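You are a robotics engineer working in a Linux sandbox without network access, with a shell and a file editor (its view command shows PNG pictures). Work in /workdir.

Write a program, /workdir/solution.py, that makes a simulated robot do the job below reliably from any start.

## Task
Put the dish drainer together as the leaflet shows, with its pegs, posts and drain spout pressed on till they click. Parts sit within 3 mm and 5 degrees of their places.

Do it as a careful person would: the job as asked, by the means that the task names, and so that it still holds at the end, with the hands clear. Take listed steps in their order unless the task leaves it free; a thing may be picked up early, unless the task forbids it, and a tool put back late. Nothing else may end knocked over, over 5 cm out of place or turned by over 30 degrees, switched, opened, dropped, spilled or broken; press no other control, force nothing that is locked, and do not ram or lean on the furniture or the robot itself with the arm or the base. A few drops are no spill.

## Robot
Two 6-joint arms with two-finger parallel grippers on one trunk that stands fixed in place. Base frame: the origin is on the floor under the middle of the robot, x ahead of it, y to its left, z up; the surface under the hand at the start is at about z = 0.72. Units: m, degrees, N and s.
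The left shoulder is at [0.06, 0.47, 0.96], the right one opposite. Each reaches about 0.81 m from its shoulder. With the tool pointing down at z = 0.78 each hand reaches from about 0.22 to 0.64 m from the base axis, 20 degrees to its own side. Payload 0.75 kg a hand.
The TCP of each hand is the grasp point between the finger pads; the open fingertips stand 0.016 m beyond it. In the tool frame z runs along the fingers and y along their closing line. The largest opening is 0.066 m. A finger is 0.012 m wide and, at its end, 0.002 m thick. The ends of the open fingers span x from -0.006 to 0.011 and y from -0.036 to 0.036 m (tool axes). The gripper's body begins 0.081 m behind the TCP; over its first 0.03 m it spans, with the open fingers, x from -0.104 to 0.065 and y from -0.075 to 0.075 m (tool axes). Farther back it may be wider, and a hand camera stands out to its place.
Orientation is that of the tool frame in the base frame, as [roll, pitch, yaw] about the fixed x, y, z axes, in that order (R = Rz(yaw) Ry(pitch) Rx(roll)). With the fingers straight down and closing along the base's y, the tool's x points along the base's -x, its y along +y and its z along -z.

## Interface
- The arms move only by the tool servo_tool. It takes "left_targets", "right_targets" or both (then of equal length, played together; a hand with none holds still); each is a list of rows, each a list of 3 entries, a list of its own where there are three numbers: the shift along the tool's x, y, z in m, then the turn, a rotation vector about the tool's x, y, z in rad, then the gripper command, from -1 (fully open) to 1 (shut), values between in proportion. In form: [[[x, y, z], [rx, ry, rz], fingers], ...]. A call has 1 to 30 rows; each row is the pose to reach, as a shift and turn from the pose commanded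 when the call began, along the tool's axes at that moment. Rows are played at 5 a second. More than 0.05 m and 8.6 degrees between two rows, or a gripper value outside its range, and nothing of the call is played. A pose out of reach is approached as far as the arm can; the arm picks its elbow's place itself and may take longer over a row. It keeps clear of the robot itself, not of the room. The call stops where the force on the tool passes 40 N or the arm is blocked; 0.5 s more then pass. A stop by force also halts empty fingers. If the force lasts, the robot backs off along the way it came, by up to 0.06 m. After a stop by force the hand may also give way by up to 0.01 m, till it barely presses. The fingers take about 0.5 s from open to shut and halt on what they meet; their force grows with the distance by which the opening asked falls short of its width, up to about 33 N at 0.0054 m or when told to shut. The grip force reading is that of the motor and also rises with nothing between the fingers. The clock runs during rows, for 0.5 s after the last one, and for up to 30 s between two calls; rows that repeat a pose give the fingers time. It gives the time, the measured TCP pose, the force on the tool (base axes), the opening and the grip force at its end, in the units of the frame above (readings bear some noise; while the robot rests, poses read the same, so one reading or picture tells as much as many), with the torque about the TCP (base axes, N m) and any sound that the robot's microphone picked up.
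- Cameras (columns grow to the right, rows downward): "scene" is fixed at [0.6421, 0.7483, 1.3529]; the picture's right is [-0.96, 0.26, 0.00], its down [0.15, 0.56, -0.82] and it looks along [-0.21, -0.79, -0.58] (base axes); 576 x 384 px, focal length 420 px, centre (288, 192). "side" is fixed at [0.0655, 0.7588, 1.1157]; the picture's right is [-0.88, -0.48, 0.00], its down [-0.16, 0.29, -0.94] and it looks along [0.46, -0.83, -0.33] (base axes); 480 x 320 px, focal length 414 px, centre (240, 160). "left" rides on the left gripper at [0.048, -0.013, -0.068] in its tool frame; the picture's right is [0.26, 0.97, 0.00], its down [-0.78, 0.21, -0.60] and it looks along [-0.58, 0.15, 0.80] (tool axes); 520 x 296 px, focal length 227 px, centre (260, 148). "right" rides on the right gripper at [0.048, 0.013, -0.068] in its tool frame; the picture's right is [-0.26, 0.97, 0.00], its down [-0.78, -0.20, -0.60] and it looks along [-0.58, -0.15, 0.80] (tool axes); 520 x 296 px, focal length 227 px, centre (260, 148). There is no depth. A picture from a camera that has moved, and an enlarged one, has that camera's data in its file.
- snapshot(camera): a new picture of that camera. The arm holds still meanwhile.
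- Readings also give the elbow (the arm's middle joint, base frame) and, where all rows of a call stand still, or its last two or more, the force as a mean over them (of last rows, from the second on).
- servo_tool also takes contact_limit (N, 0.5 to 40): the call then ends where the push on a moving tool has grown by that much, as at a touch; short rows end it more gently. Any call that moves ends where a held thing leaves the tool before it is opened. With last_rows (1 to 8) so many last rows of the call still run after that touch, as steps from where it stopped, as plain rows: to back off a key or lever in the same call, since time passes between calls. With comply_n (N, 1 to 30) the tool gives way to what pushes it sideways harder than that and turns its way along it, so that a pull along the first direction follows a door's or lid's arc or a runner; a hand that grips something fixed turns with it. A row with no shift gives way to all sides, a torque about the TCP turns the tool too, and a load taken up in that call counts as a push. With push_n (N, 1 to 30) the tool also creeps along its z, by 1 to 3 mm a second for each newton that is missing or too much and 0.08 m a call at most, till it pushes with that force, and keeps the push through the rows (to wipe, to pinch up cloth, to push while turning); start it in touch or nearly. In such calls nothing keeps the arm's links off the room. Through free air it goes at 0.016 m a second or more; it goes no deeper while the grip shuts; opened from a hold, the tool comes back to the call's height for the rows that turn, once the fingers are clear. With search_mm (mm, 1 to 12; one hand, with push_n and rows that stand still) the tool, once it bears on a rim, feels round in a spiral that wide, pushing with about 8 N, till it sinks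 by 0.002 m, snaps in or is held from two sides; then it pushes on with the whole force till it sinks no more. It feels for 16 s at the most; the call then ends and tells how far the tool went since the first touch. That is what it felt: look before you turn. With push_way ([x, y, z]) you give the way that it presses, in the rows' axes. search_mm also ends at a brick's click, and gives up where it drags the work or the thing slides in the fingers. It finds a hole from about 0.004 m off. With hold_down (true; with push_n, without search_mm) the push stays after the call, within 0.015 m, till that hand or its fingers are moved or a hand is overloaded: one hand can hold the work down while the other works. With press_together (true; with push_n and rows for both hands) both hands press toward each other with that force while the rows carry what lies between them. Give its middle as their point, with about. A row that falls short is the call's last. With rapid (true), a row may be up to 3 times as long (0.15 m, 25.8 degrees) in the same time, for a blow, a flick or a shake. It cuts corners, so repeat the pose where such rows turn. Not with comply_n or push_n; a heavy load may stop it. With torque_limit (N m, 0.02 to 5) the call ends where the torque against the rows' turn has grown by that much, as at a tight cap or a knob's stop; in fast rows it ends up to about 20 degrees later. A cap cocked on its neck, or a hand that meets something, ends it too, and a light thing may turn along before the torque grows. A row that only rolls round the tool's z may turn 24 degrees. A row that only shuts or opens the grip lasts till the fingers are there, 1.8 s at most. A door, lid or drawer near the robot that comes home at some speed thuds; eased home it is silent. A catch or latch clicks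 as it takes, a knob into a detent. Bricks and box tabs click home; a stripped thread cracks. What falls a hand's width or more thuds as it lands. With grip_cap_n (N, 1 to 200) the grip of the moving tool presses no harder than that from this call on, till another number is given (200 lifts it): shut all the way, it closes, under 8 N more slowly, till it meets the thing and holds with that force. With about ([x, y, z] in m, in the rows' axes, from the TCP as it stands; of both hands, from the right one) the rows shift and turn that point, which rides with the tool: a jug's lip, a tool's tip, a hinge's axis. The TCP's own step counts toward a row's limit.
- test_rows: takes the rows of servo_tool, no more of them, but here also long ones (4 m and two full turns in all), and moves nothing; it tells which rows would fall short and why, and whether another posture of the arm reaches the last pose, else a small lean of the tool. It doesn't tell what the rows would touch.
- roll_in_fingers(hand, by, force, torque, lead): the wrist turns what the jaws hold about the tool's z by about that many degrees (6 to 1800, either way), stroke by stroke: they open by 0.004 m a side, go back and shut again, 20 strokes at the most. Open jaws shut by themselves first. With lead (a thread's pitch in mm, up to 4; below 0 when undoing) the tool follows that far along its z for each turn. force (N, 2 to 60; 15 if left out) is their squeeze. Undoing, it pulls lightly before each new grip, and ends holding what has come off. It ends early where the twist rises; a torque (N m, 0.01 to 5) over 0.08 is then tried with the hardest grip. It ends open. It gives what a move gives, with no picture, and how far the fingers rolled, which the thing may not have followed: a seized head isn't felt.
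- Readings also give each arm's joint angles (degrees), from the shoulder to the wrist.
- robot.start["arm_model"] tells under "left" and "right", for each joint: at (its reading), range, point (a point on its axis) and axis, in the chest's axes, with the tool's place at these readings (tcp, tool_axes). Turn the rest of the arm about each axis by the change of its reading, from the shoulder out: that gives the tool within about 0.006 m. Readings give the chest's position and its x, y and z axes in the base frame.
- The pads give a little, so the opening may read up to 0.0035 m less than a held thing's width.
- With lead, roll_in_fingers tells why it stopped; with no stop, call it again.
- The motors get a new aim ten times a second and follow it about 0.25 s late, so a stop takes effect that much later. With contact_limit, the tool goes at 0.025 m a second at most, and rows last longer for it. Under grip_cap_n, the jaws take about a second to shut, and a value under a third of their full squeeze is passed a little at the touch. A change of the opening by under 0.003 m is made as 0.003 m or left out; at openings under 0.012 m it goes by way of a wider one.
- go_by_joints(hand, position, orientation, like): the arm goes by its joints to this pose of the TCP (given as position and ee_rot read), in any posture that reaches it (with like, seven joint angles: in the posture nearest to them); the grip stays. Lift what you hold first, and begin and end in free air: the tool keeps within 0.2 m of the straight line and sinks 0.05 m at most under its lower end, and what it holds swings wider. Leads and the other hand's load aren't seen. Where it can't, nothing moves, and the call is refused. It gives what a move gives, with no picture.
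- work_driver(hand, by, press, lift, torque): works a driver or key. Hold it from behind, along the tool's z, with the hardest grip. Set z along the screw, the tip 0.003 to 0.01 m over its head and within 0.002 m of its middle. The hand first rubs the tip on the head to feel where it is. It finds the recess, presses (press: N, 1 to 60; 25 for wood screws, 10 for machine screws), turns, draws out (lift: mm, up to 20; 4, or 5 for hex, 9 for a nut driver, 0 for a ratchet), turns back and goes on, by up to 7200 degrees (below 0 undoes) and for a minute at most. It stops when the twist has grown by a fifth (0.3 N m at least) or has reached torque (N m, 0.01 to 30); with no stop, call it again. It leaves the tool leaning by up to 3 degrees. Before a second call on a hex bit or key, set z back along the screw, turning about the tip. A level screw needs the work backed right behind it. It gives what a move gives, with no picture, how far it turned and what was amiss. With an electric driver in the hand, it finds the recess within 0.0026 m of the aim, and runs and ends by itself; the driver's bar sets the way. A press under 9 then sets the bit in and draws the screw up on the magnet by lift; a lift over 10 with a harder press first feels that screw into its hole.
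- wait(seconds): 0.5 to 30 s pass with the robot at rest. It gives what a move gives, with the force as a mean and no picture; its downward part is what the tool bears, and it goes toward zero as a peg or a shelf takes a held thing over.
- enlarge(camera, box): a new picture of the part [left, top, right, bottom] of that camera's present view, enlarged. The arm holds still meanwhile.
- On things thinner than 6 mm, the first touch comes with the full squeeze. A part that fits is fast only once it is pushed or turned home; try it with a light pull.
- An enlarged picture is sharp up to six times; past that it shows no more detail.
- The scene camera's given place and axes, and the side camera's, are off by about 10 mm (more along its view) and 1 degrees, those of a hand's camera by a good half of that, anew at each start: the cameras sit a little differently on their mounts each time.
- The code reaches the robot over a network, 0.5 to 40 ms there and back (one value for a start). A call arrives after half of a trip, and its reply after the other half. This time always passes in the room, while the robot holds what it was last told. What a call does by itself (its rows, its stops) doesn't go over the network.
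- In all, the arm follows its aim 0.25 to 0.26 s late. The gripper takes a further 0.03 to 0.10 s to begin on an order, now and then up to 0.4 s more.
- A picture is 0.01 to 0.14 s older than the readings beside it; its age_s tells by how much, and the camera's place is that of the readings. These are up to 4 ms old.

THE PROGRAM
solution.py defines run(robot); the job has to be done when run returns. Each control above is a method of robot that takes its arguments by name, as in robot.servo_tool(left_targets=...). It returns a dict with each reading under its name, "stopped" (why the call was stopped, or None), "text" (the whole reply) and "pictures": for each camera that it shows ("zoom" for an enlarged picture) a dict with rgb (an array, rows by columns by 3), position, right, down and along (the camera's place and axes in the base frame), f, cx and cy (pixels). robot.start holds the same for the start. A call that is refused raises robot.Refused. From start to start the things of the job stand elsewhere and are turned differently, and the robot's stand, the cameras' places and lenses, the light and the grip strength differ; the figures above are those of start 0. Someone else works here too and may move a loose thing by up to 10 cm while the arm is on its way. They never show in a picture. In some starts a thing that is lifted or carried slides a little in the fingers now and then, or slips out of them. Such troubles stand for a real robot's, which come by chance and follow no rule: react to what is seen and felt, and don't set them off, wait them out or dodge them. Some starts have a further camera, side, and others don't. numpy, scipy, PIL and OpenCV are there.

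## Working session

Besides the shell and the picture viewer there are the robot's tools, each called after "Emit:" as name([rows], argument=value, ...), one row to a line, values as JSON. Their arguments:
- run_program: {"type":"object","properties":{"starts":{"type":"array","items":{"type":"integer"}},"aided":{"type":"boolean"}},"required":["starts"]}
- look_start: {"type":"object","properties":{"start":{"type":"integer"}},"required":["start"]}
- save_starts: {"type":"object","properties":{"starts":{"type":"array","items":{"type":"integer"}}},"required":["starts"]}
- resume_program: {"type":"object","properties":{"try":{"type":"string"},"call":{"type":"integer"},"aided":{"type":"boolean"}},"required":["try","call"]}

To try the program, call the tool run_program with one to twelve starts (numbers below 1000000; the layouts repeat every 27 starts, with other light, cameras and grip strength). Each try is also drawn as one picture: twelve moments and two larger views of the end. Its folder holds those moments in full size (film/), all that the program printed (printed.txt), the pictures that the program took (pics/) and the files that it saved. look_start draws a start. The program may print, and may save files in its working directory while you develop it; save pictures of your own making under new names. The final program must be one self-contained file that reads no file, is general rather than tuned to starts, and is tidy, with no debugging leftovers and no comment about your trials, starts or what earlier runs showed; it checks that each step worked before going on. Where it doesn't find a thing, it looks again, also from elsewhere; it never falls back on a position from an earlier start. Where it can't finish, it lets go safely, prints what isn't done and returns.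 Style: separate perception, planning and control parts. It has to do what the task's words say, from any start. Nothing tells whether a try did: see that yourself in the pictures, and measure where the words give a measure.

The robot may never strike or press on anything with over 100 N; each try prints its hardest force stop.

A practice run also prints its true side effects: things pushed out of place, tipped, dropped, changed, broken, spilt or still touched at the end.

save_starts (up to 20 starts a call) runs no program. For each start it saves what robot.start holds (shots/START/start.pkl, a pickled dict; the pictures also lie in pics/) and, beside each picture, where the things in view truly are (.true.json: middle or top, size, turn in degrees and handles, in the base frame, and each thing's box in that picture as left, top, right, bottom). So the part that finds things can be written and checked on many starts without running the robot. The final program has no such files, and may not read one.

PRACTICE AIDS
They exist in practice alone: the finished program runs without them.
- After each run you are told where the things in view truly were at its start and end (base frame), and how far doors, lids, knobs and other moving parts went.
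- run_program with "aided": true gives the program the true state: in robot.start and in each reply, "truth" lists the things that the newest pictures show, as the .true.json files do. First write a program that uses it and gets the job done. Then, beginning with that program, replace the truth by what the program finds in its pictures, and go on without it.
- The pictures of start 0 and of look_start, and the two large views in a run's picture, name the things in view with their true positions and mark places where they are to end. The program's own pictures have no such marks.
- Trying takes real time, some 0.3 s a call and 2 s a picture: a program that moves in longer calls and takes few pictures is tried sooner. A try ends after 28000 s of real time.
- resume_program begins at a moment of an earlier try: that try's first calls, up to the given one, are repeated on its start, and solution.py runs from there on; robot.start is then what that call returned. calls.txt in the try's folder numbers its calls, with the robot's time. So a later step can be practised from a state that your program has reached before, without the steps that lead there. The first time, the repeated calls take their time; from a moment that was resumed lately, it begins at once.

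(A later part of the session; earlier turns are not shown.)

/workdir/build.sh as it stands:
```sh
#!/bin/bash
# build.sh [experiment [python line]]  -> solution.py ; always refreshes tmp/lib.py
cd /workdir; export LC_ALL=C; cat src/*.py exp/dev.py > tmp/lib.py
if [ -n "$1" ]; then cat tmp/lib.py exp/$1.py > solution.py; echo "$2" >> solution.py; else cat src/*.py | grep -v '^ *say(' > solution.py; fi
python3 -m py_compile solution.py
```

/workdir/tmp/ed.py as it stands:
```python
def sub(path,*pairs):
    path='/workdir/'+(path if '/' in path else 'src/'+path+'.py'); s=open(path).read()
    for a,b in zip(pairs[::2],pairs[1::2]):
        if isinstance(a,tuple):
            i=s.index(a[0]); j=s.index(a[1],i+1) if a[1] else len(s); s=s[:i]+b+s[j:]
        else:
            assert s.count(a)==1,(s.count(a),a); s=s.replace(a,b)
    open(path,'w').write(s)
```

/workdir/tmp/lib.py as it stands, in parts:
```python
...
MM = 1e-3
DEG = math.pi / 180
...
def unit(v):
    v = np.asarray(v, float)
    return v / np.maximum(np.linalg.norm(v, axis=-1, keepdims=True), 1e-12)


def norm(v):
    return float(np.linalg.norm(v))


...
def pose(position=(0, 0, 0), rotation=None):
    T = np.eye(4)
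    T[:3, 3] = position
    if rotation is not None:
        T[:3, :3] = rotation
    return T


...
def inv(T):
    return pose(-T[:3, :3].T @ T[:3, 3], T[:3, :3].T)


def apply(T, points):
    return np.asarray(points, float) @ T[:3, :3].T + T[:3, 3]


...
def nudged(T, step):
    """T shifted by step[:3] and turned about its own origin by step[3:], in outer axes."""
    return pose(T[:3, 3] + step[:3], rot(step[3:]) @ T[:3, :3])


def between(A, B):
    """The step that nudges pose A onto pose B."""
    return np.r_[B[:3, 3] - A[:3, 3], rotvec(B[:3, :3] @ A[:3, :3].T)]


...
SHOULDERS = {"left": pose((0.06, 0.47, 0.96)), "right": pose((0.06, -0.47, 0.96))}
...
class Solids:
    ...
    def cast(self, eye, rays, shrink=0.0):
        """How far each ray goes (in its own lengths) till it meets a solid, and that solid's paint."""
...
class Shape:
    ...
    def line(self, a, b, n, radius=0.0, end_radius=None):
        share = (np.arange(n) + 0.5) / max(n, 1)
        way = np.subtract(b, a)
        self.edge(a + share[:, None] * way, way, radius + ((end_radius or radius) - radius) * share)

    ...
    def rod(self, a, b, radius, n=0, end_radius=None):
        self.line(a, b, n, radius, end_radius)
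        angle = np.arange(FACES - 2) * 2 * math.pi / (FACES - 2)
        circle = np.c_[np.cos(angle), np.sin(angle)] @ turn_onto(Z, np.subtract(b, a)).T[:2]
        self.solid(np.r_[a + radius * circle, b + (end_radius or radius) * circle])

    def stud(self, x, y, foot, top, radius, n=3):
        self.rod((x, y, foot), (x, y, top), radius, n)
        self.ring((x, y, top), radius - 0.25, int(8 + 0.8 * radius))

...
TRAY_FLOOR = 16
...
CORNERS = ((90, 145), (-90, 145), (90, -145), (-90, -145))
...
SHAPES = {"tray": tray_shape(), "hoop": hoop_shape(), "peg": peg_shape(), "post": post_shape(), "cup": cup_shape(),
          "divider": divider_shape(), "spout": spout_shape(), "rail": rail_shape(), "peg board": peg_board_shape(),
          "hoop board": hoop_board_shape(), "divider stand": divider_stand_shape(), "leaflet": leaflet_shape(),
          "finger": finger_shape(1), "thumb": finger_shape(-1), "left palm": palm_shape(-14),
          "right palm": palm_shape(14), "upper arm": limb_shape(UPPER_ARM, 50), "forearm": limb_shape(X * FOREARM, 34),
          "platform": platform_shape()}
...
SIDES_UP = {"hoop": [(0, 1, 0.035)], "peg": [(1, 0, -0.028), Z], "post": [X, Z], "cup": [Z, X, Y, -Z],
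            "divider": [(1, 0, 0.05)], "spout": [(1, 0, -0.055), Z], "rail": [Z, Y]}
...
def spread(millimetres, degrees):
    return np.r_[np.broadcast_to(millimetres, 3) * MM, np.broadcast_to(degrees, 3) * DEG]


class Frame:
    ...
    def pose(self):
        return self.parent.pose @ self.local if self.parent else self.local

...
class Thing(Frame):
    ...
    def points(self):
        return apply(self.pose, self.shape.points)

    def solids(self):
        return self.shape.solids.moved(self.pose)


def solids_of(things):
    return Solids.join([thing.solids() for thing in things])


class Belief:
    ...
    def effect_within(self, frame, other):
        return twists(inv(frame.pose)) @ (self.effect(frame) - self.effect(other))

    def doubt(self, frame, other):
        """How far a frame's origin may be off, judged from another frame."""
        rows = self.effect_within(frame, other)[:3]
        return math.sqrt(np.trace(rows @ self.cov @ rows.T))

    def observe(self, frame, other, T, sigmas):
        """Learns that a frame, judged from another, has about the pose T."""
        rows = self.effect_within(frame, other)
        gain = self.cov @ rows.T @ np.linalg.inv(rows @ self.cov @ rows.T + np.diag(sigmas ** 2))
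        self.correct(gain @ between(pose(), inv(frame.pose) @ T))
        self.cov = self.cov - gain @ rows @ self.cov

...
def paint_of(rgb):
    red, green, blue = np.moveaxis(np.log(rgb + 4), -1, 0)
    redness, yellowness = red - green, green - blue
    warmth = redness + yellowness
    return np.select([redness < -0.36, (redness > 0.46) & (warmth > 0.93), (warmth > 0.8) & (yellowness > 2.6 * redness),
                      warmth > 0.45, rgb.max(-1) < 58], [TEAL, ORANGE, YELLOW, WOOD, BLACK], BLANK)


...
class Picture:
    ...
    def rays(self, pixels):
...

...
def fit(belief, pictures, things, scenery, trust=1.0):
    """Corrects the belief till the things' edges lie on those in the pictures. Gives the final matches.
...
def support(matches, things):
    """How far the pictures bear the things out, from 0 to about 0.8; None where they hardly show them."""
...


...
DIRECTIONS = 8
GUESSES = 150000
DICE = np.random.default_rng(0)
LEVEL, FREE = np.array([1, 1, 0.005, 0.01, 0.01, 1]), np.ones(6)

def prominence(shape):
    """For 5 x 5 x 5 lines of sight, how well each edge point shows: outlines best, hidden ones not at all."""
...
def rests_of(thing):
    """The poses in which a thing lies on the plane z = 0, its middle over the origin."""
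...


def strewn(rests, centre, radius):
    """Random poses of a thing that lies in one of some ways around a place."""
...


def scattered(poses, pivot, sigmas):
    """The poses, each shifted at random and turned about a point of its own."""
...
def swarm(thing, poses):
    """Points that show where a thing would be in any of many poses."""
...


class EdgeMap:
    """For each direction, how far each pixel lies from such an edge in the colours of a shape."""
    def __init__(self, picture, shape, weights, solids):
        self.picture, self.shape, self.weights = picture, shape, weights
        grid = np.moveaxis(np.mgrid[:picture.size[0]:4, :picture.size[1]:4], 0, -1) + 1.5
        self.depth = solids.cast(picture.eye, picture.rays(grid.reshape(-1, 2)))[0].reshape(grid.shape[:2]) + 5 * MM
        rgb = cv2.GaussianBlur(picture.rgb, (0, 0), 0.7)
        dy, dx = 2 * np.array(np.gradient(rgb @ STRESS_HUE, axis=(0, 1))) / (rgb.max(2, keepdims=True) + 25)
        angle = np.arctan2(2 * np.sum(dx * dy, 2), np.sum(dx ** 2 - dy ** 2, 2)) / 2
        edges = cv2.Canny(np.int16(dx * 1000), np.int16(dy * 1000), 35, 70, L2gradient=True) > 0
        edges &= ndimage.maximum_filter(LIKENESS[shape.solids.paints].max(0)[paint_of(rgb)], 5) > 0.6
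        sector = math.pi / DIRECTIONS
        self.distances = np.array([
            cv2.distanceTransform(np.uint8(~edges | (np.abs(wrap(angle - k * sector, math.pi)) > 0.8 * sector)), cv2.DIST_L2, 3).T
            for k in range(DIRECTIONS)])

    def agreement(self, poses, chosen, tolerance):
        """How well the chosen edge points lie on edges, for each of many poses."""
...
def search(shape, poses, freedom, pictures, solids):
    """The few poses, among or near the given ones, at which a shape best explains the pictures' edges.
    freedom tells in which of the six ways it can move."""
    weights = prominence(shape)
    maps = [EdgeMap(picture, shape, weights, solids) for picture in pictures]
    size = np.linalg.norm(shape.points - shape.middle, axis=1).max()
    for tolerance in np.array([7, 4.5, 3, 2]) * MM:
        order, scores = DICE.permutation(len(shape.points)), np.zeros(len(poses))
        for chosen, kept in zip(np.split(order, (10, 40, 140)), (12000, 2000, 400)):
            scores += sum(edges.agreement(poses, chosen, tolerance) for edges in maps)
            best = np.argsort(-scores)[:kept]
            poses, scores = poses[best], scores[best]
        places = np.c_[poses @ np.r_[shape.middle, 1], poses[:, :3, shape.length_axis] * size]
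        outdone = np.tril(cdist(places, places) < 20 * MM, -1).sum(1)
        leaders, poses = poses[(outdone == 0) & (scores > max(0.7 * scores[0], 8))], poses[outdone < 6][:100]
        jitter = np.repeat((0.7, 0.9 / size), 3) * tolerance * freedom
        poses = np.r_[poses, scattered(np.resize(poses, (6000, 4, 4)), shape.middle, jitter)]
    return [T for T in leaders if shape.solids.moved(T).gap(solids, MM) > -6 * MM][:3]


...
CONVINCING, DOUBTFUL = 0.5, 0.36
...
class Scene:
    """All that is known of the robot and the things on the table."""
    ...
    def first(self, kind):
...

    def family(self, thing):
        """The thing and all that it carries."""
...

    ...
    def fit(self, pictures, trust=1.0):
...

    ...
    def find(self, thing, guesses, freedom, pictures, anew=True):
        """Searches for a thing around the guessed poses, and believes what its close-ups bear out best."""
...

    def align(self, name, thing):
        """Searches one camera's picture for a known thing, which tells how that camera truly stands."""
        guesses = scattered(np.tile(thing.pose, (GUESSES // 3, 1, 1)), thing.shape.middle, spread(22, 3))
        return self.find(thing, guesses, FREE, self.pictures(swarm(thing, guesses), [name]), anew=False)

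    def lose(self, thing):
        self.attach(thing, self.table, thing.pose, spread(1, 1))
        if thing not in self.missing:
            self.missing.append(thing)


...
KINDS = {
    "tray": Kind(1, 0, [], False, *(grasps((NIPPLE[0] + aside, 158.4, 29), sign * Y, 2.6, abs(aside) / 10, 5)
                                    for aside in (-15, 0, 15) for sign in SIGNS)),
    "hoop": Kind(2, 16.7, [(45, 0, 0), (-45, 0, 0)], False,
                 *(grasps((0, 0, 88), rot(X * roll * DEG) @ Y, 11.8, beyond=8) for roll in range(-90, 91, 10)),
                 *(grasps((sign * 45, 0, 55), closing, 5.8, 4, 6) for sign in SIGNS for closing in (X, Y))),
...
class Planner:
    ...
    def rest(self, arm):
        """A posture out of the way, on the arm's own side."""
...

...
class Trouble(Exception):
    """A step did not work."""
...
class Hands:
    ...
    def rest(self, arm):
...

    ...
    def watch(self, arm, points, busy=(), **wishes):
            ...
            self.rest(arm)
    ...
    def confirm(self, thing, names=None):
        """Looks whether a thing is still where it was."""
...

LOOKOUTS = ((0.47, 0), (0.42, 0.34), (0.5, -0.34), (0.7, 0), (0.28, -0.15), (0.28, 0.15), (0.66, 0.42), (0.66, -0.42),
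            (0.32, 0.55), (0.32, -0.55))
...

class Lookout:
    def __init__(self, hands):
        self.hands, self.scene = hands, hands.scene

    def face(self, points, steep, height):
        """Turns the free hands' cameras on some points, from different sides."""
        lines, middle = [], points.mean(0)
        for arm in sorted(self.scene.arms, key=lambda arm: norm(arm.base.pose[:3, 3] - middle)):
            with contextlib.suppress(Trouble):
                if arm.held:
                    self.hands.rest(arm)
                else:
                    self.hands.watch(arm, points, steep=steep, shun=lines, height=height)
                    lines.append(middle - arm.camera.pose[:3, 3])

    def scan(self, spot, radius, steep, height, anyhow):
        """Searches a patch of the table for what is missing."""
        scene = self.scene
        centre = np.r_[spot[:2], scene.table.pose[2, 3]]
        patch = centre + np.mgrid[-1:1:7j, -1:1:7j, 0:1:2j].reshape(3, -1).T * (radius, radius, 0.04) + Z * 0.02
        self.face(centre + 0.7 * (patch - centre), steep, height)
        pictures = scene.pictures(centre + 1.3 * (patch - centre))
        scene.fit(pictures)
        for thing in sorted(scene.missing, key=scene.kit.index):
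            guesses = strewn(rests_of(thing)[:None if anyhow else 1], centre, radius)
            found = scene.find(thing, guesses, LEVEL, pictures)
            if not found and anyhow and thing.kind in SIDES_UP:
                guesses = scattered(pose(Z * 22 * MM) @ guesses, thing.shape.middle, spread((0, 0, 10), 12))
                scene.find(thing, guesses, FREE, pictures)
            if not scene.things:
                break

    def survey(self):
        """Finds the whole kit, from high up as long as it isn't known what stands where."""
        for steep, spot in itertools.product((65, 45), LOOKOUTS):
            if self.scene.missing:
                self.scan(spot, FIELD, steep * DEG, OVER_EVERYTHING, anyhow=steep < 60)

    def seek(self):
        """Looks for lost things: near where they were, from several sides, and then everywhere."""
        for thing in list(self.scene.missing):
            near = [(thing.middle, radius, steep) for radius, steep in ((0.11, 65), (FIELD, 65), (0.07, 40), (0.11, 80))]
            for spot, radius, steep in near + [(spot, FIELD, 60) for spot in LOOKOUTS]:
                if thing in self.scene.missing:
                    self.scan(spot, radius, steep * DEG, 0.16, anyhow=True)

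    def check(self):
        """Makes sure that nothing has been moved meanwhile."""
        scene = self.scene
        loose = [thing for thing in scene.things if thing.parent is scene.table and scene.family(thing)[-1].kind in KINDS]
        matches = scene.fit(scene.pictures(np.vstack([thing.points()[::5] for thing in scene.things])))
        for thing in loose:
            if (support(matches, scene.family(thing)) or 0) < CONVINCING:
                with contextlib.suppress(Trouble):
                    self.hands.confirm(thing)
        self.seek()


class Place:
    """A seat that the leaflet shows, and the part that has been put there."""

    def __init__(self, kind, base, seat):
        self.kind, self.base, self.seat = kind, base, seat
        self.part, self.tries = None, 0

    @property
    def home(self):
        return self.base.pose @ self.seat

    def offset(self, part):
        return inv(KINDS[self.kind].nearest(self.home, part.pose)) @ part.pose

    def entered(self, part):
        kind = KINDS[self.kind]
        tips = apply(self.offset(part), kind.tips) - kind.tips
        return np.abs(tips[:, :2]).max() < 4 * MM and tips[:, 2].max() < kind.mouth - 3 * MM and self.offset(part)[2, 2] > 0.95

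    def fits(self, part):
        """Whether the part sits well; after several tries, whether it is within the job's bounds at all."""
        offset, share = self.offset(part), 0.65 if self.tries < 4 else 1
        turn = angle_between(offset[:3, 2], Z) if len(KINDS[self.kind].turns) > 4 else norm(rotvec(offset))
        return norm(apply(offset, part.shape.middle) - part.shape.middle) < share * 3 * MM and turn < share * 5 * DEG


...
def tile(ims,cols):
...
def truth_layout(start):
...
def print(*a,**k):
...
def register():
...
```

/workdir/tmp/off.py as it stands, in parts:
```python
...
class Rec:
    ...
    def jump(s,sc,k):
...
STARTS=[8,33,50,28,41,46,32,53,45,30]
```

```bash
cd /workdir/tmp && python3 - <<'E'
from ed import sub
sub('p_task',
('class Lookout:','class Place:'),
'''class Lookout:
    def __init__(self, hands):
        self.hands, self.scene = hands, hands.scene
        self.given_up = []

    def face(self, points, steep, lines):
        """Turns the free hands' cameras on some points, along other lines of sight than those listed so far."""
        middle, height = points.mean(0), OVER_LEAFLET if self.scene.first("leaflet") in self.scene.missing else OVER_PARTS
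        for arm in sorted(self.scene.arms, key=lambda arm: norm(arm.base.pose[:3, 3] - middle)):
            with contextlib.suppress(Trouble):
                if arm.held:
                    self.hands.rest(arm)
                else:
                    self.hands.watch(arm, points, steep=steep * DEG, shun=lines, height=height)
                    lines.append(middle - arm.camera.pose[:3, 3])

    def photograph(self, spot, radius, steep):
        """The centre of a patch of the table, and pictures of it."""
        centre = np.r_[spot[:2], self.scene.table.pose[2, 3]]
        patch = np.mgrid[-1:1:7j, -1:1:7j, 1:3:2j].reshape(3, -1).T * (radius, radius, 0.02)
        self.face(centre + 0.7 * patch, steep, [])
        pictures = self.scene.pictures(centre + 1.3 * patch)
        self.scene.fit(pictures, 0.03)
        return centre, pictures

    def take_bearings(self):
        """Finds the tray with any one camera. Looking at it from several sides then brings them all into line."""
        scene, tray, lines = self.scene, self.scene.first("tray"), []
        for spot, radius, steep in LOOKOUTS:
            centre, pictures = self.photograph(spot, radius, steep)
            if any(scene.find(tray, strewn(rests_of(tray), centre, radius), LEVEL, [picture]) for picture in pictures):
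                break
        else:
            raise Trouble("the tray isn't to be found")
        for steep in (None, 40, 75, 50):
            if steep:
                self.face(tray.points()[::20], steep, lines)
            for name, camera in scene.cameras.items():
                if scene.belief.doubt(tray, camera) > 1.5 * MM:
                    scene.align(name, tray)
        for name in set(scene.cameras) - set(SHOULDERS):
            if scene.belief.doubt(tray, scene.cameras[name]) > 5 * MM:
                del scene.cameras[name]

    def wanted(self):
        return [thing for thing in self.scene.kit if thing in self.scene.missing and thing not in self.given_up]

    def scan(self, spot, radius, steep, anyhow):
        """Searches a patch of the table for what is missing: standing as usual, or else lying anyhow."""
        centre, pictures = self.photograph(spot, radius, steep)
        absent = []
        for thing in self.wanted():
            guesses = strewn(rests_of(thing)[:None if anyhow else 1], centre, radius)
            if thing.kind in absent or self.scene.find(thing, guesses, LEVEL, pictures):
                continue
            absent.append(thing.kind)
            if anyhow and thing.kind in SIDES_UP:
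                guesses = scattered(pose(Z * 22 * MM) @ guesses, thing.shape.middle, spread((0, 0, 10), 12))
                self.scene.find(thing, guesses, FREE, pictures)

    def survey(self):
        self.take_bearings()
        for view in LOOKOUTS:
            if self.wanted():
                self.scan(*view, anyhow=False)

    def seek(self):
        """Looks for lost things: near where they were, from several sides, and then everywhere."""
        views = [(thing.middle, radius, steep) for radius, steep in ((0.11, 65), (0.2, 65), (0.07, 40), (0.11, 80))
                 for thing in self.wanted() if thing.local[:2, 3].any()]
        for view in views + LOOKOUTS:
            if self.wanted():
                self.scan(*view, anyhow=True)
        self.given_up += self.wanted()

    def check(self):
        """Makes sure that nothing has been moved meanwhile."""
        scene = self.scene
        loose = [thing for thing in scene.things if thing.parent is scene.table and scene.family(thing)[-1].kind in KINDS]
        matches = scene.fit(scene.pictures(np.vstack([thing.points()[::5] for thing in scene.things])), 0.03)
        for thing in loose:
            if (support(matches, scene.family(thing)) or 0) < CONVINCING:
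                with contextlib.suppress(Trouble):
                    self.hands.confirm(thing)
        self.seek()


''',
('LOOKOUTS = ','class Lookout'),
'''LOOKOUTS = [(spot, 0.2, steep) for steep in (65, 45)
            for spot in ((0.47, 0), (0.42, 0.34), (0.5, -0.34), (0.7, 0), (0.28, -0.15), (0.28, 0.15), (0.66, 0.42),
                         (0.66, -0.42), (0.32, 0.55), (0.32, -0.55))]
OVER_LEAFLET, OVER_PARTS = 0.31, 0.18


''')
E
cd .. && ./build.sh main && cd tmp && cat > k4.py <<'E'
from off import *
import types
register()
def survey(st):
    r=Rec(st); sc=Scene(r); tray=sc.first('tray'); t0=time.time()
    L=Lookout(types.SimpleNamespace(scene=sc)); order=iter([0,1,2,0,0,1,2]+[0,2,1,1,2,1,2]*9)
    L.face=lambda *a: r.jump(sc,next(order))
    lib.LOOKOUTS=LOOKOUTS[:10]
    L.survey()
    W=truth_layout(st); G=W[0][1]@inv(tray.pose); line=''
    for t in sc.kit:
        if t in sc.missing: line+=f' MISSING {t.kind}'
        elif t.parent is sc.table and t.kind not in('tray','leaflet'):
            line+=f" {t.kind[:3]} {min(norm(apply(G,t.middle)-apply(T,t.shape.middle)) for k,T in W if k==t.kind)/MM:.1f}"
    print('RESULT',st,np.round((tray.pose-W[0][1])[:3,3]/MM),line,list(sc.cameras),f'{time.time()-t0:.0f}s',r.n,flush=True)
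if __name__=='__main__':
    for st in eval(sys.argv[1]): survey(st)
E
python3 -m cProfile -o prof k4.py "[8]" | cut -c1-200; python3 -c "
import pstats; pstats.Stats('prof').sort_stats('cumtime').print_stats(32)" | grep lib.py | cut -c1-120
```

```text
[0s L-1] FOUND tray 0.79(le.79 c0.53) [397 -59 744] yaw 3 up 1.00 2s
[0s L-1] FOUND tray 0.70(ri.70 c0.59)  1s
[0s L-1] FOUND tray 0.72(sc.72 c0.67)  1s
[0s L-1] FOUND tray 0.62(si.62 c0.55)  1s
[0s L-1] FOUND tray 0.68(le.76 c0.36)  1s
[0s L-1] no tray 0.42(ri.72 c0.24)  1s
[0s L-1] FOUND tray 0.79(le.79 c0.54)  2s
[0s L-1] FOUND tray 0.70(ri.70 c0.60)  1s
[0s L-1] scan [0.47 0.  ] [ 0.2 65. ] {'anyhow': False}
[0s L-1] no leaflet 0.00 0.00 0.00  2s
[0s L-1] no hoop board 0.00 0.00  4s
[0s L-1] no cup 0.26 0.00  3s
[0s L-1] no rail 0.44(le.50 ri.59 sc.41 si.28 c0.97) 0.44(le.51 ri.60 sc.41 si.28 c0.97)  4s
[0s L-1] no spout 0.00  2s
[0s L-1] scan [0.42 0.34] [ 0.2 65. ] {'anyhow': False}
[0s L-1] no leaflet 0.00 0.00 0.00  2s
[0s L-1] FOUND hoop board 0.61(le.71 ri.67 sc.69 si.39 c0.91) 0.61(le.71 ri.67 sc.69 si.38 c0.91) [444 246 736] yaw 0 up 1.00 5s
[0s L-1] FOUND divider stand 0.52(le.57 ri.62 sc.61 si.29 c0.56) [301 297 740] yaw -179 up 1.00 3s
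[0s L-1] no cup 0.32(ri.45 sc.43 si.20 c0.35) 0.41(ri.55 sc.45 si.23 c0.41)  3s
[0s L-1] no spout 0.00 0.00 0.00  2s
[0s L-1] scan [ 0.5  -0.34] [ 0.2 65. ] {'anyhow': False}
[0s L-1] no peg board 0.00 0.44(le.37 ri.79 sc.29 si.26 c0.62)  4s
[0s L-1] no rail 0.00 0.00 0.00  3s
[0s L-1] no spout 0.00 0.00 0.00  2s
[0s L-1] scan [0.7 0. ] [ 0.2 65. ] {'anyhow': False}
[0s L-1] FOUND leaflet 0.53(le.53 ri.54 sc.60 si.48 c0.68) [699 -36 860] yaw -5 up 1.00 3s
[0s L-1] FOUND rail 0.51(le.50 ri.68 sc.60 si.19 c0.95) 0.51(le.50 ri.68 sc.60 si.18 c0.95) [536 -73 731] yaw -92 up 1.00 4s
[0s L-1] FOUND rail 0.51(le.49 ri.68 sc.60 si.18 c0.96) 0.52(le.51 ri.68 sc.62 si.17 c0.89) [536 -72 730] yaw 88 up 1.00 4s
[0s L-1] no spout 0.11 0.00 0.00  3s
[0s L-1] scan [ 0.28 -0.15] [ 0.2 65. ] {'anyhow': False}
[0s L-1] no peg board 0.44(le.37 ri.77 sc.30 si.27 c0.55) 0.00  4s
[0s L-1] no spout 0.00 0.00 0.00  2s
[0s L-1] scan [0.28 0.15] [ 0.2 65. ] {'anyhow': False}
[0s L-1] no cup 0.44(ri.64 sc.54 si.12 c0.45) 0.40(ri.57 sc.50 si.11 c0.41)  3s
[0s L-1] no spout 0.00 0.00 0.00  2s
[0s L-1] scan [0.66 0.42] [ 0.2 65. ] {'anyhow': False}
[0s L-1] scan [ 0.66 -0.42] [ 0.2 65. ] {'anyhow': False}
[0s L-1] no peg board 0.44(le.37 ri.77 sc.31 si.27 c0.57)  4s
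[0s L-1] no spout 0.00  2s
[0s L-1] scan [0.32 0.55] [ 0.2 65. ] {'anyhow': False}
[0s L-1] no spout 0.40(le.41 ri.39 c0.61) 0.37(le.36 ri.38 c0.52) 0.23  2s
[0s L-1] scan [ 0.32 -0.55] [ 0.2 65. ] {'anyhow': False}
[0s L-1] no peg board 0.43(le.36 ri.77 sc.30 si.27 c0.56)  4s
[0s L-1] no spout 0.00 0.00  2s
RESULT 8 [ 2. 18. -4.]  MISSING peg board hoo 4.9 div 8.3 MISSING cup rai 10.6 rai 10.5 MISSING spout ['left', 'right', 'scene', 'side'] 137s 203
        1    0.000    0.000  136.895  136.895 /workdir/tmp/lib.py:1974(survey)
   116/53    0.004    0.000  128.572    2.426 /workdir/tmp/lib.py:2245(g)
       53    0.006    0.000  128.564    2.426 /workdir/tmp/lib.py:1091(find)
       10    0.005    0.001  123.643   12.364 /workdir/tmp/lib.py:2273(g)
       10    0.001    0.000  123.633   12.363 /workdir/tmp/lib.py:1961(scan)
       52    0.251    0.005  109.453    2.105 /workdir/tmp/lib.py:890(search)
     2688    0.210    0.000   79.443    0.030 /workdir/tmp/lib.py:899(<genexpr>)
     2064   54.614    0.026   79.233    0.038 /workdir/tmp/lib.py:871(agreement)
    35184    7.131    0.000   21.571    0.001 /workdir/tmp/lib.py:199(cast)
      136    0.006    0.000   19.554    0.144 /workdir/tmp/lib.py:2190(fit)
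      136    1.133    0.008   19.548    0.144 /workdir/tmp/lib.py:766(fit)
       63    0.001    0.000   18.728    0.297 /workdir/tmp/lib.py:1069(examine)
      125    0.001    0.000   15.787    0.126 /workdir/tmp/lib.py:1059(fit_alone)
       52    0.210    0.004   15.520    0.298 /workdir/tmp/lib.py:814(prominence)
     6116    0.913    0.000   15.144    0.002 /workdir/tmp/lib.py:701(__init__)
      172    0.692    0.004   13.350    0.078 /workdir/tmp/lib.py:857(__init__)
        1    0.001    0.001   13.252   13.252 /workdir/tmp/lib.py:1939(take_bearings)
        9    0.000    0.000   11.136    1.237 /workdir/tmp/lib.py:1112(align)
    19500    0.084    0.000    8.984    0.000 /workdir/tmp/lib.py:821(<genexpr>)
       11    0.000    0.000    5.588    0.508 /workdir/tmp/lib.py:1930(photograph)
       81    0.001    0.000    5.026    0.062 /workdir/tmp/lib.py:1044(pictures)
```

```bash
cd /workdir/tmp && python3 - <<'E'
from ed import sub
sub('d_models','''    for x, y in CORNERS:
        s.stud(x, y, TRAY_FLOOR, 33.4, 11)''','''    for x, y in CORNERS:
        s.rod((x, y, 0), (x, y, 13), 8)
        s.stud(x, y, TRAY_FLOOR, 33.4, 11)''')
E
cd ..; ./build.sh main && cd tmp && (python3 k4.py "STARTS[:5]" > o1 & python3 k4.py "STARTS[5:]" > o2; wait; cat o1 o2 | grep RESULT)
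```

```text
RESULT 8 [2. 1. 0.]  peg 0.5 hoo 32.1 div 0.6 cup 0.9 rai 0.5 rai 0.5 spo 0.7 ['left', 'right', 'scene', 'side'] 93s 144
RESULT 33 [-19.   3.   3.]  peg 1.0 hoo 2.6 div 4.5 cup 1.5 rai 1.5 rai 2.3 spo 0.6 ['left', 'right', 'scene', 'side'] 99s 161
RESULT 50 [-0. -1.  1.]  peg 52.3 hoo 0.4 div 0.8 cup 0.3 rai 0.5 rai 0.5 spo 0.8 ['left', 'right', 'scene', 'side'] 90s 177
RESULT 28 [ 2. -3.  0.]  peg 52.2 hoo 0.4 div 0.3 cup 1.0 rai 0.8 rai 0.8 spo 0.4 ['left', 'right', 'scene', 'side'] 78s 195
RESULT 41 [ 2. -1.  2.]  peg 1.6 hoo 32.1 div 1.8 cup 0.7 rai 0.7 rai 0.7 spo 0.4 ['left', 'right', 'scene', 'side'] 89s 196
RESULT 46 [-2. -0.  2.]  peg 1.3 hoo 0.4 div 0.2 cup 0.2 rai 0.6 rai 0.7 spo 1.4 ['left', 'right', 'scene', 'side'] 88s 168
RESULT 32 [ 5.  4. -0.]  peg 52.6 hoo 0.8 div 0.4 cup 0.6 rai 0.2 rai 0.4 spo 0.8 ['left', 'right', 'scene', 'side'] 88s 214
RESULT 53 [1. 1. 3.]  peg 0.5 hoo 0.5 div 0.8 cup 0.5 rai 0.9 rai 0.8 spo 0.5 ['left', 'right', 'scene', 'side'] 99s 194
RESULT 45 [-4.  6.  1.]  peg 52.9 hoo 0.6 div 0.5 cup 0.9 rai 0.5 rai 0.5 spo 1.2 ['left', 'right', 'scene', 'side'] 84s 164
RESULT 30 [ 0.  6. -2.]  peg 0.9 hoo 0.7 div 1.4 cup 0.5 rai 0.6 rai 0.7 spo 0.5 ['left', 'right', 'scene', 'side'] 90s 159
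```

```bash
cd /workdir/tmp && cat o1 o2 | sed 's/\[0s L-1\] //' > o3; grep -E "FOUND (peg|hoop)" o3 | sed -E 's/\([^)]*c(0\.[0-9]+|1.00)\)/(\1)/g; s/up 1.00//' | cut -c7-100; echo; python3 - <<'E'
import re,collections
T=collections.defaultdict(list);F=collections.defaultdict(list)
for l in open('o3'):
    m=re.match(r'(FOUND|no) ([a-z ]+) (.*)',l)
    if m:
        v=max(map(float,re.findall(r'(?:^| )(0\.\d\d)',m[3].split('[')[0])))
        (T if m[1]=='FOUND' else F)[m[2]].append(v)
for k in T: print(k,'found',sorted(T[k])[:10],'rej',sorted(F[k])[::-1][:8])
E
grep -A8 "RESULT 8" o3 | cut -c1-120
```

```text
hoop board 0.52(0.64) [440 202 731] yaw 0  5s
peg board 0.76(0.92) [ 460 -369  731] yaw -0  5s
hoop board 0.74(0.93) [434 327 731] yaw 178  5s
peg board 0.60(0.67) [ 431 -269  735] yaw -2  6s
peg board 0.55(0.49) [ 607 -168  730] yaw -0  4s
hoop board 0.75(0.91) 0.75(0.91) [588 383 732] yaw 180  8s
peg board 0.52(0.42) [ 457 -172  732] yaw -0  4s
hoop board 0.74(0.86) [441 379 734] yaw 180  5s
hoop board 0.54(0.62) 0.54(0.64) [593 200 732] yaw 0  7s
peg board 0.79(0.82) [ 612 -371  732] yaw 0  4s
hoop board 0.74(0.92) 0.74(0.92) [486 183 733] yaw 0  6s
peg board 0.79(0.83) [ 508 -420  731] yaw 0  5s
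peg board 0.55(0.40) [ 510 -213  725] yaw -0  4s
hoop board 0.71(0.88) 0.71(0.88) [493 336 729] yaw -0  7s
hoop board 0.74(0.93) [540 184 732] yaw -0  4s
peg board 0.78(0.71) [ 558 -418  733] yaw -0  5s
peg board 0.55(0.38) [ 555 -212  731] yaw 0  5s
hoop board 0.77(0.92) [532 338 732] yaw -180  6s
hoop board 0.73(0.96) 0.73(0.96) [488 287 731] yaw 0  7s
peg board 0.77(0.93) [ 510 -315  727] yaw 0  5s

tray found [0.51, 0.55, 0.58, 0.58, 0.59, 0.59, 0.59, 0.62, 0.64, 0.65] rej [0.46, 0.46, 0.45, 0.43, 0.43, 0.42, 0.35, 0.0]
hoop board found [0.52, 0.54, 0.71, 0.73, 0.74, 0.74, 0.74, 0.74, 0.75, 0.77] rej [0.38]
cup found [0.56, 0.62, 0.65, 0.65, 0.66, 0.67, 0.67, 0.7, 0.71, 0.72] rej [0.42, 0.0]
rail found [0.59, 0.59, 0.66, 0.66, 0.68, 0.69, 0.72, 0.72, 0.72, 0.73] rej []
divider stand found [0.59, 0.65, 0.7, 0.71, 0.71, 0.72, 0.73, 0.73, 0.75, 0.75] rej [0.2, 0.0, 0.0]
peg board found [0.52, 0.55, 0.55, 0.55, 0.6, 0.76, 0.77, 0.78, 0.79, 0.79] rej []
spout found [0.59, 0.59, 0.62, 0.68, 0.68, 0.69, 0.74, 0.75, 0.75, 0.77] rej [0.31, 0.27, 0.27, 0.26, 0.24, 0.21, 0.11, 0.1]
leaflet found [0.64, 0.72, 0.74, 0.76, 0.78, 0.79, 0.8, 0.82, 0.82, 0.84] rej [0.46, 0.43, 0.39, 0.37, 0.36, 0.35, 0.35, 0.34]
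RESULT 8 [2. 1. 0.]  peg 0.5 hoo 32.1 div 0.6 cup 0.9 rai 0.5 rai 0.5 spo 0.7 ['left', 'right', 'scene', 'side'] 93s 144
FOUND tray 0.70(le.70 c0.58) [386  41 746] yaw -0 up 1.00 2s
no tray 0.00  1s
FOUND tray 0.69(sc.69 c0.48) 0.38(sc.47 c0.32) 0.68(sc.68 c0.48)  3s
FOUND tray 0.73(si.73 c0.63)  2s
FOUND tray 0.58(ri.70 c0.33)  2s
FOUND tray 0.69(sc.69 c0.54) 0.69(sc.69 c0.54) 0.69(sc.69 c0.54)  4s
FOUND tray 0.70(le.76 c0.37) 0.69(le.75 c0.37)  2s
FOUND tray 0.70(le.70 c0.58)  2s
```

```bash
cd /workdir/tmp && python3 - <<'E'
from ed import sub
sub('e_belief',('    def doubt(self','    def observe'),'''    def doubt(self, frame, other):
        """How far a frame may be off along and round its own axes, judged from another frame."""
        rows = self.effect_within(frame, other)
        return np.sqrt(np.diag(rows @ self.cov @ rows.T))

''')
sub('fa_find','''        self.depth = solids.cast(picture.eye, picture.rays(grid.reshape(-1, 2)))[0].reshape(grid.shape[:2]) + 5 * MM
''','''        depth, paint = solids.cast(picture.eye, picture.rays(grid.reshape(-1, 2)))
        depth[np.isin(paint, shape.solids.paints)] = 0  # The edges of known things that look alike don't count.
        self.depth = ndimage.minimum_filter(depth.reshape(grid.shape[:2]), 3) + 5 * MM
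''',
'''        jitter = np.repeat((0.7, 0.9 / size), 3) * tolerance * freedom
        poses = np.r_[poses, scattered(np.resize(poses, (6000, 4, 4)), shape.middle, jitter)]
''','''        jitter = np.repeat((0.7, 0.9 / size), 3) * tolerance * freedom
        poses = np.r_[poses, scattered(np.resize(poses, (6000, 4, 4)), shape.middle, jitter),
                      scattered(np.resize(poses[:6], (4000, 4, 4)), shape.middle, ROW_PITCH)]
''',
'GUESSES = 150000\n','GUESSES = 150000\nROW_PITCH = spread((45, 45, 0), 0)  # A row of like features also fits when it is shifted by so much.\n')
sub('g_scene',('    def align(self','    def lose'),'''    def align(self, name, thing):
        """Searches one camera's picture for a known thing, which tells how that camera truly stands."""
        doubt = self.belief.doubt(thing, self.cameras[name])
        guesses = thing.pose @ scattered(np.tile(pose(), (GUESSES // 2, 1, 1)), np.zeros(3), 1.3 * doubt)
        return norm(doubt[:3]) < 1.5 * MM or self.find(thing, guesses, FREE, self.pictures(swarm(thing, guesses), [name]), anew=False)

''')
sub('p_task','''        for steep in (None, 40, 75, 50):
            if steep:
                self.face(tray.points()[::20], steep, lines)
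            for name, camera in scene.cameras.items():
                if scene.belief.doubt(tray, camera) > 1.5 * MM:
                    scene.align(name, tray)
        for name in set(scene.cameras) - set(SHOULDERS):
            if scene.belief.doubt(tray, scene.cameras[name]) > 5 * MM:
                del scene.cameras[name]
''','''        useful = set(SHOULDERS)
        for steep in (None, 40, 75, 50):
            if steep:
                self.face(tray.points()[::20], steep, lines)
            useful.update(name for name in scene.cameras if scene.align(name, tray))
        scene.cameras = {name: camera for name, camera in scene.cameras.items() if name in useful}
''')
E
cd .. && ./build.sh main && cd tmp && (python3 k4.py "STARTS[:5]" > o1 & python3 k4.py "STARTS[5:]" > o2; wait; cat o1 o2 | grep RESULT | sed "s/\['left.*\]//")
```

```text
RESULT 8 [-0. -1.  2.]  peg 0.7 hoo 0.2 div 0.4 cup 0.7 rai 0.7 rai 103.7 spo 1.5  97s 257
RESULT 33 [-21.  -1.   3.]  peg 1.0 hoo 3.3 div 4.1 cup 6.1 rai 1.1 rai 8.0 spo 0.8  86s 168
RESULT 50 [-2.  1. -1.]  peg 0.9 hoo 0.4 div 0.9 cup 0.5 rai 0.6 rai 0.6 spo 0.9  97s 225
RESULT 28 [ 2. -3.  1.]  peg 0.6 hoo 0.4 div 0.4 cup 1.1 rai 0.9 rai 0.6 spo 0.4  91s 177
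RESULT 41 [ 3. -0.  2.]  peg 1.6 hoo 0.7 div 1.9 cup 0.8 rai 0.7 rai 1.7 spo 0.4  105s 263
RESULT 46 [-2.  1.  1.]  peg 1.0 hoo 0.5 div 0.2 cup 0.1 rai 0.7 rai 0.8 spo 1.1  89s 186
RESULT 32 [4. 5. 0.]  peg 52.5 hoo 0.9 div 0.7 cup 0.9 rai 0.5 rai 1.3 spo 0.7  88s 166
RESULT 53 [1. 2. 2.]  peg 0.4 hoo 0.7 div 0.3 cup 0.4 rai 0.8 rai 0.4 spo 0.3  98s 194
RESULT 45 [-5.  5.  1.]  peg 1.0 hoo 0.6 div 0.4 cup 0.7 rai 0.5 rai 1.2 spo 1.1  93s 177
RESULT 30 [ 0.  4. -0.]  peg 0.9 hoo 0.3 div 0.4 cup 0.4 rai 0.6 rai 0.3 spo 0.5  90s 147
```

```bash
cd /workdir/tmp; cat o1 o2 | sed 's/\[0s L-1\] //' > o3; awk '/RESULT 8 /{exit} /rail/' o3 | cut -c1-190; echo; awk '/RESULT 8 /{f=1} /RESULT 33/{exit} f' o3 | grep -v "^scan\|no [a-z ]*\( 0.00\)* *[0-9]s" | cut -c1-170; echo;  awk '/RESULT 46/{f=1} /RESULT 32/{exit} f&&/peg b/' o3 | cut -c1-170
```

```text
FOUND rail 0.74(le.73 ri.73 sc.76 si.71 c0.99) 0.74(le.73 ri.73 sc.76 si.74 c0.99) [528 -89 727] yaw -92 up 1.00 5s
no rail 0.21 0.38(le.84 si.75 c0.20) 0.39(le.85 si.81 c0.19)  6s
no rail 0.31(ri.42 sc.46 c0.33)  4s
no rail 0.30(le.13 ri.46 sc.46 si.10 c0.35) 0.34(le.11 ri.48 sc.46 c0.37) 0.34(le.18 ri.44 sc.43 si.13 c0.42)  6s
FOUND rail 0.74(le.77 ri.67 sc.77 si.74 c0.43) 0.67(le.79 ri.70 sc.44 si.74 c0.44) 0.74(le.84 ri.63 sc.76 si.83 c0.37) [610 -21 729] yaw -97 up 1.00 7s

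RESULT 8 [-0. -1.  2.]  peg 0.7 hoo 0.2 div 0.4 cup 0.7 rai 0.7 rai 103.7 spo 1.5 ['left', 'right', 'scene', 'side'] 97s 257
FOUND tray 0.70(le.70 c0.59) [384  41 746] yaw -0 up 1.00 2s
FOUND tray 0.68(sc.68 c0.48) 0.68(sc.68 c0.48) 0.68(sc.68 c0.48)  3s
FOUND tray 0.73(si.73 c0.63)  3s
FOUND tray 0.58(ri.70 c0.33)  3s
FOUND tray 0.69(sc.69 c0.54)  2s
FOUND tray 0.71(le.77 c0.37)  1s
FOUND tray 0.70(le.70 c0.58)  2s
FOUND leaflet 0.64(le.86 ri.30 sc.62 si.82 c0.86) [ 676 -103  850] yaw -11 up 1.00 4s
no peg board 0.00 0.34(ri.02 si.74 c0.37)  4s
FOUND rail 0.59(le.79 ri.00 sc.76 si.80 c0.79) 0.59(le.79 ri.01 sc.75 si.80 c0.79) [521  65 725] yaw 87 up 1.00 5s
no rail 0.39(le.67 ri.03 sc.51 si.46 c0.38) 0.43(le.67 ri.01 sc.55 si.53 c0.41) 0.42(le.69 ri.01 sc.56 si.51 c0.39)  5s
FOUND hoop board 0.74(le.69 ri.79 sc.77 si.70 c0.94) 0.74(le.69 ri.79 sc.76 si.70 c0.93) [431 326 732] yaw -2 up 1.00 7s
FOUND divider stand 0.73(le.63 ri.79 sc.77 si.72 c0.90) [291 378 732] yaw -2 up 1.00 4s
FOUND cup 0.50(le.55 ri.59 sc.44 si.42 c0.58) 0.46(le.49 ri.56 sc.34 si.43 c0.49) [296 272 756] yaw 153 up 1.00 5s
FOUND rail 0.29 0.58(ri.68 sc.23 si.71 c0.70) [216  -6 722] yaw 82 up 1.00 4s
no spout 0.30(ri.32 sc.17 si.41 c0.44)  3s
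FOUND peg board 0.60(le.83 ri.00 sc.76 si.75 c0.67) [ 430 -274  734] yaw -2 up 1.00 5s
FOUND spout 0.59(le.73 ri.00 sc.73 si.75 c0.84) [ 363 -379  734] yaw -106 up -0.05 3s

FOUND peg board 0.56(le.57 ri.54 sc.57 si.56 c0.40) 0.00 [ 510 -213  726] yaw -0 up 1.00 5s
```

```bash
cd /workdir/tmp && cat > k5.py <<'E'
from off import *
register()
st=33; r=Rec(st); sc=pickle.load(open(f'ref{st}.pkl','rb')); sc.robot=r; r.jump(sc,0); tray=sc.first('tray'); tray.shape=SHAPES['tray']
G=scattered(np.tile(tray.pose,(75000,1,1)),np.zeros(3),spread(25,3))
p=sc.pictures(swarm(tray,G),['right'])[0]
E=EdgeMap(p,tray.shape,prominence(tray.shape),solids_of(sc.arms[0].body+sc.arms[1].body+[sc.platform]))
for tol in (7,4.5,3,2): print(tol,E.agreement(tray.pose[None],np.arange(len(tray.shape.points)),tol*MM)*140/len(tray.shape.points))
pal=np.array([[200,200,200],[200,200,0],[0,255,255],[0,120,255],[40,80,140],[0,0,0],[0,0,0],[0,0,0],[0,0,0]],np.uint8)
cv2.imwrite('a.png',tile([p.raw[...,::-1],pal[paint_of(p.rgb)],np.dstack([np.uint8(E.distances.min(0).T==0)*255]*3)],3))
E
python3 k5.py
```

```text
7 [29.57]
4.5 [28.4]
3 [26.49]
2 [23.64]
```

View /workdir/tmp/a.png

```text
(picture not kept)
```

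```bash
cd /workdir/tmp && cat > k5.py <<'E'
from off import *
register()
st=33; r=Rec(st); ref=pickle.load(open(f'ref{st}.pkl','rb')); r.jump(ref,0)
sc=Scene(r); r.jump(sc,0); tray=sc.first('tray')
centre=np.r_[0.47,0,sc.table.pose[2,3]]
patch = np.mgrid[-1:1:7j, -1:1:7j, 1:3:2j].reshape(3, -1).T * (.2, .2, 0.02)
pics=sc.pictures(centre + 1.3 * patch); sc.fit(pics,0.03)
sc.find(tray,strewn(rests_of(tray),centre,.2),LEVEL,pics[:1])
T=sc.cameras['right'].pose@inv(ref.cameras['right'].pose)@ref.first('tray').pose
d=between(pose(),inv(tray.pose)@T); doubt=sc.belief.doubt(tray,sc.cameras['right'])
print(d[:3]/MM,d[3:]/DEG,doubt[:3]/MM,doubt[3:]/DEG)
for k in range(5): print(sc.find(tray,tray.pose @ scattered(np.tile(pose(), (GUESSES // 2, 1, 1)), np.zeros(3), 1.3 * doubt),FREE,pics[1:2],anew=False) if k else sc.align('right',tray))
E
python3 k5.py
```

```text
[0s L-1] FOUND tray 0.70(le.70 c0.59) [384  41 746] yaw -0 up 1.00 1s
[20.99 -5.51  5.44] [ 1.95  1.56 -5.72] [13.95 16.53  8.98] [1.75 1.92 2.78]
[0s L-1] no tray 0.00  1s
False
[0s L-1] no tray 0.00  1s
False
[0s L-1] no tray 0.00  1s
False
[0s L-1] no tray 0.00  1s
False
[0s L-1] no tray 0.26  1s
False
```

```bash
cd /workdir/tmp && python3 - <<'E'
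from ed import sub
sub('fa_find','for tolerance in np.array([7, 4.5, 3, 2]) * MM:','for tolerance in TOLERANCES:','GUESSES = 150000\n','GUESSES = 150000\nTOLERANCES = np.array([7, 4.5, 3, 2]) * MM\n')
E
cd .. && ./build.sh main && cd tmp && cat > k5.py <<'E'
from off import *
register()
rng=np.random.default_rng(1); sig=np.r_[np.array([14,16,9])*MM,np.array([1.8,1.9,2.8])*DEG]
S=eval(sys.argv[1]); res=np.zeros((len(S),2)); n=0
for st in STARTS:
    r=Rec(st); sc=pickle.load(open(f'ref{st}.pkl','rb')); sc.robot=r; r.jump(sc,0); tray=sc.first('tray'); tray.shape=SHAPES['tray']
    for name in ('left','right'):
        e=unit(rng.normal(size=6))*3.6*sig; T0=nudged(tray.pose,e); n+=1
        G=scattered(np.tile(T0,(75000,1,1)),np.zeros(3),1.3*sig); p=sc.pictures(swarm(tray,G),[name])
        for i,(tol,wide) in enumerate(S):
            lib.TOLERANCES=np.array(tol)*MM; t0=time.time()
            C=search(tray.shape,scattered(np.tile(T0,(75000,1,1)),np.zeros(3),wide*sig),FREE,p,solids_of(sc.arms[0].body+sc.arms[1].body))
            res[i]+=any(np.abs(apply(T,tray.shape.points)-tray.points())[:,:2].max()<8*MM for T in C),time.time()-t0
for s,x in zip(S,res): print(s,x[0],'of',n,f'{x[1]/n:.1f}s')
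E
(python3 k5.py "[([7,4.5,3,2],1.3),([7,4.5,3,2],1.7),([7,7,7,4.5,3,2],1.5)]" > o1 & python3 k5.py "[([12,9,7,4.5,3,2],1.5),([16,12,9,7,5,4,3,2],1.5)]" > o2; wait; cat o1 o2)
```

```text
([7, 4.5, 3, 2], 1.3) 20.0 of 20 1.2s
([7, 4.5, 3, 2], 1.7) 20.0 of 20 1.2s
([7, 7, 7, 4.5, 3, 2], 1.5) 20.0 of 20 1.3s
([12, 9, 7, 4.5, 3, 2], 1.5) 20.0 of 20 1.4s
([16, 12, 9, 7, 5, 4, 3, 2], 1.5) 20.0 of 20 1.5s
```

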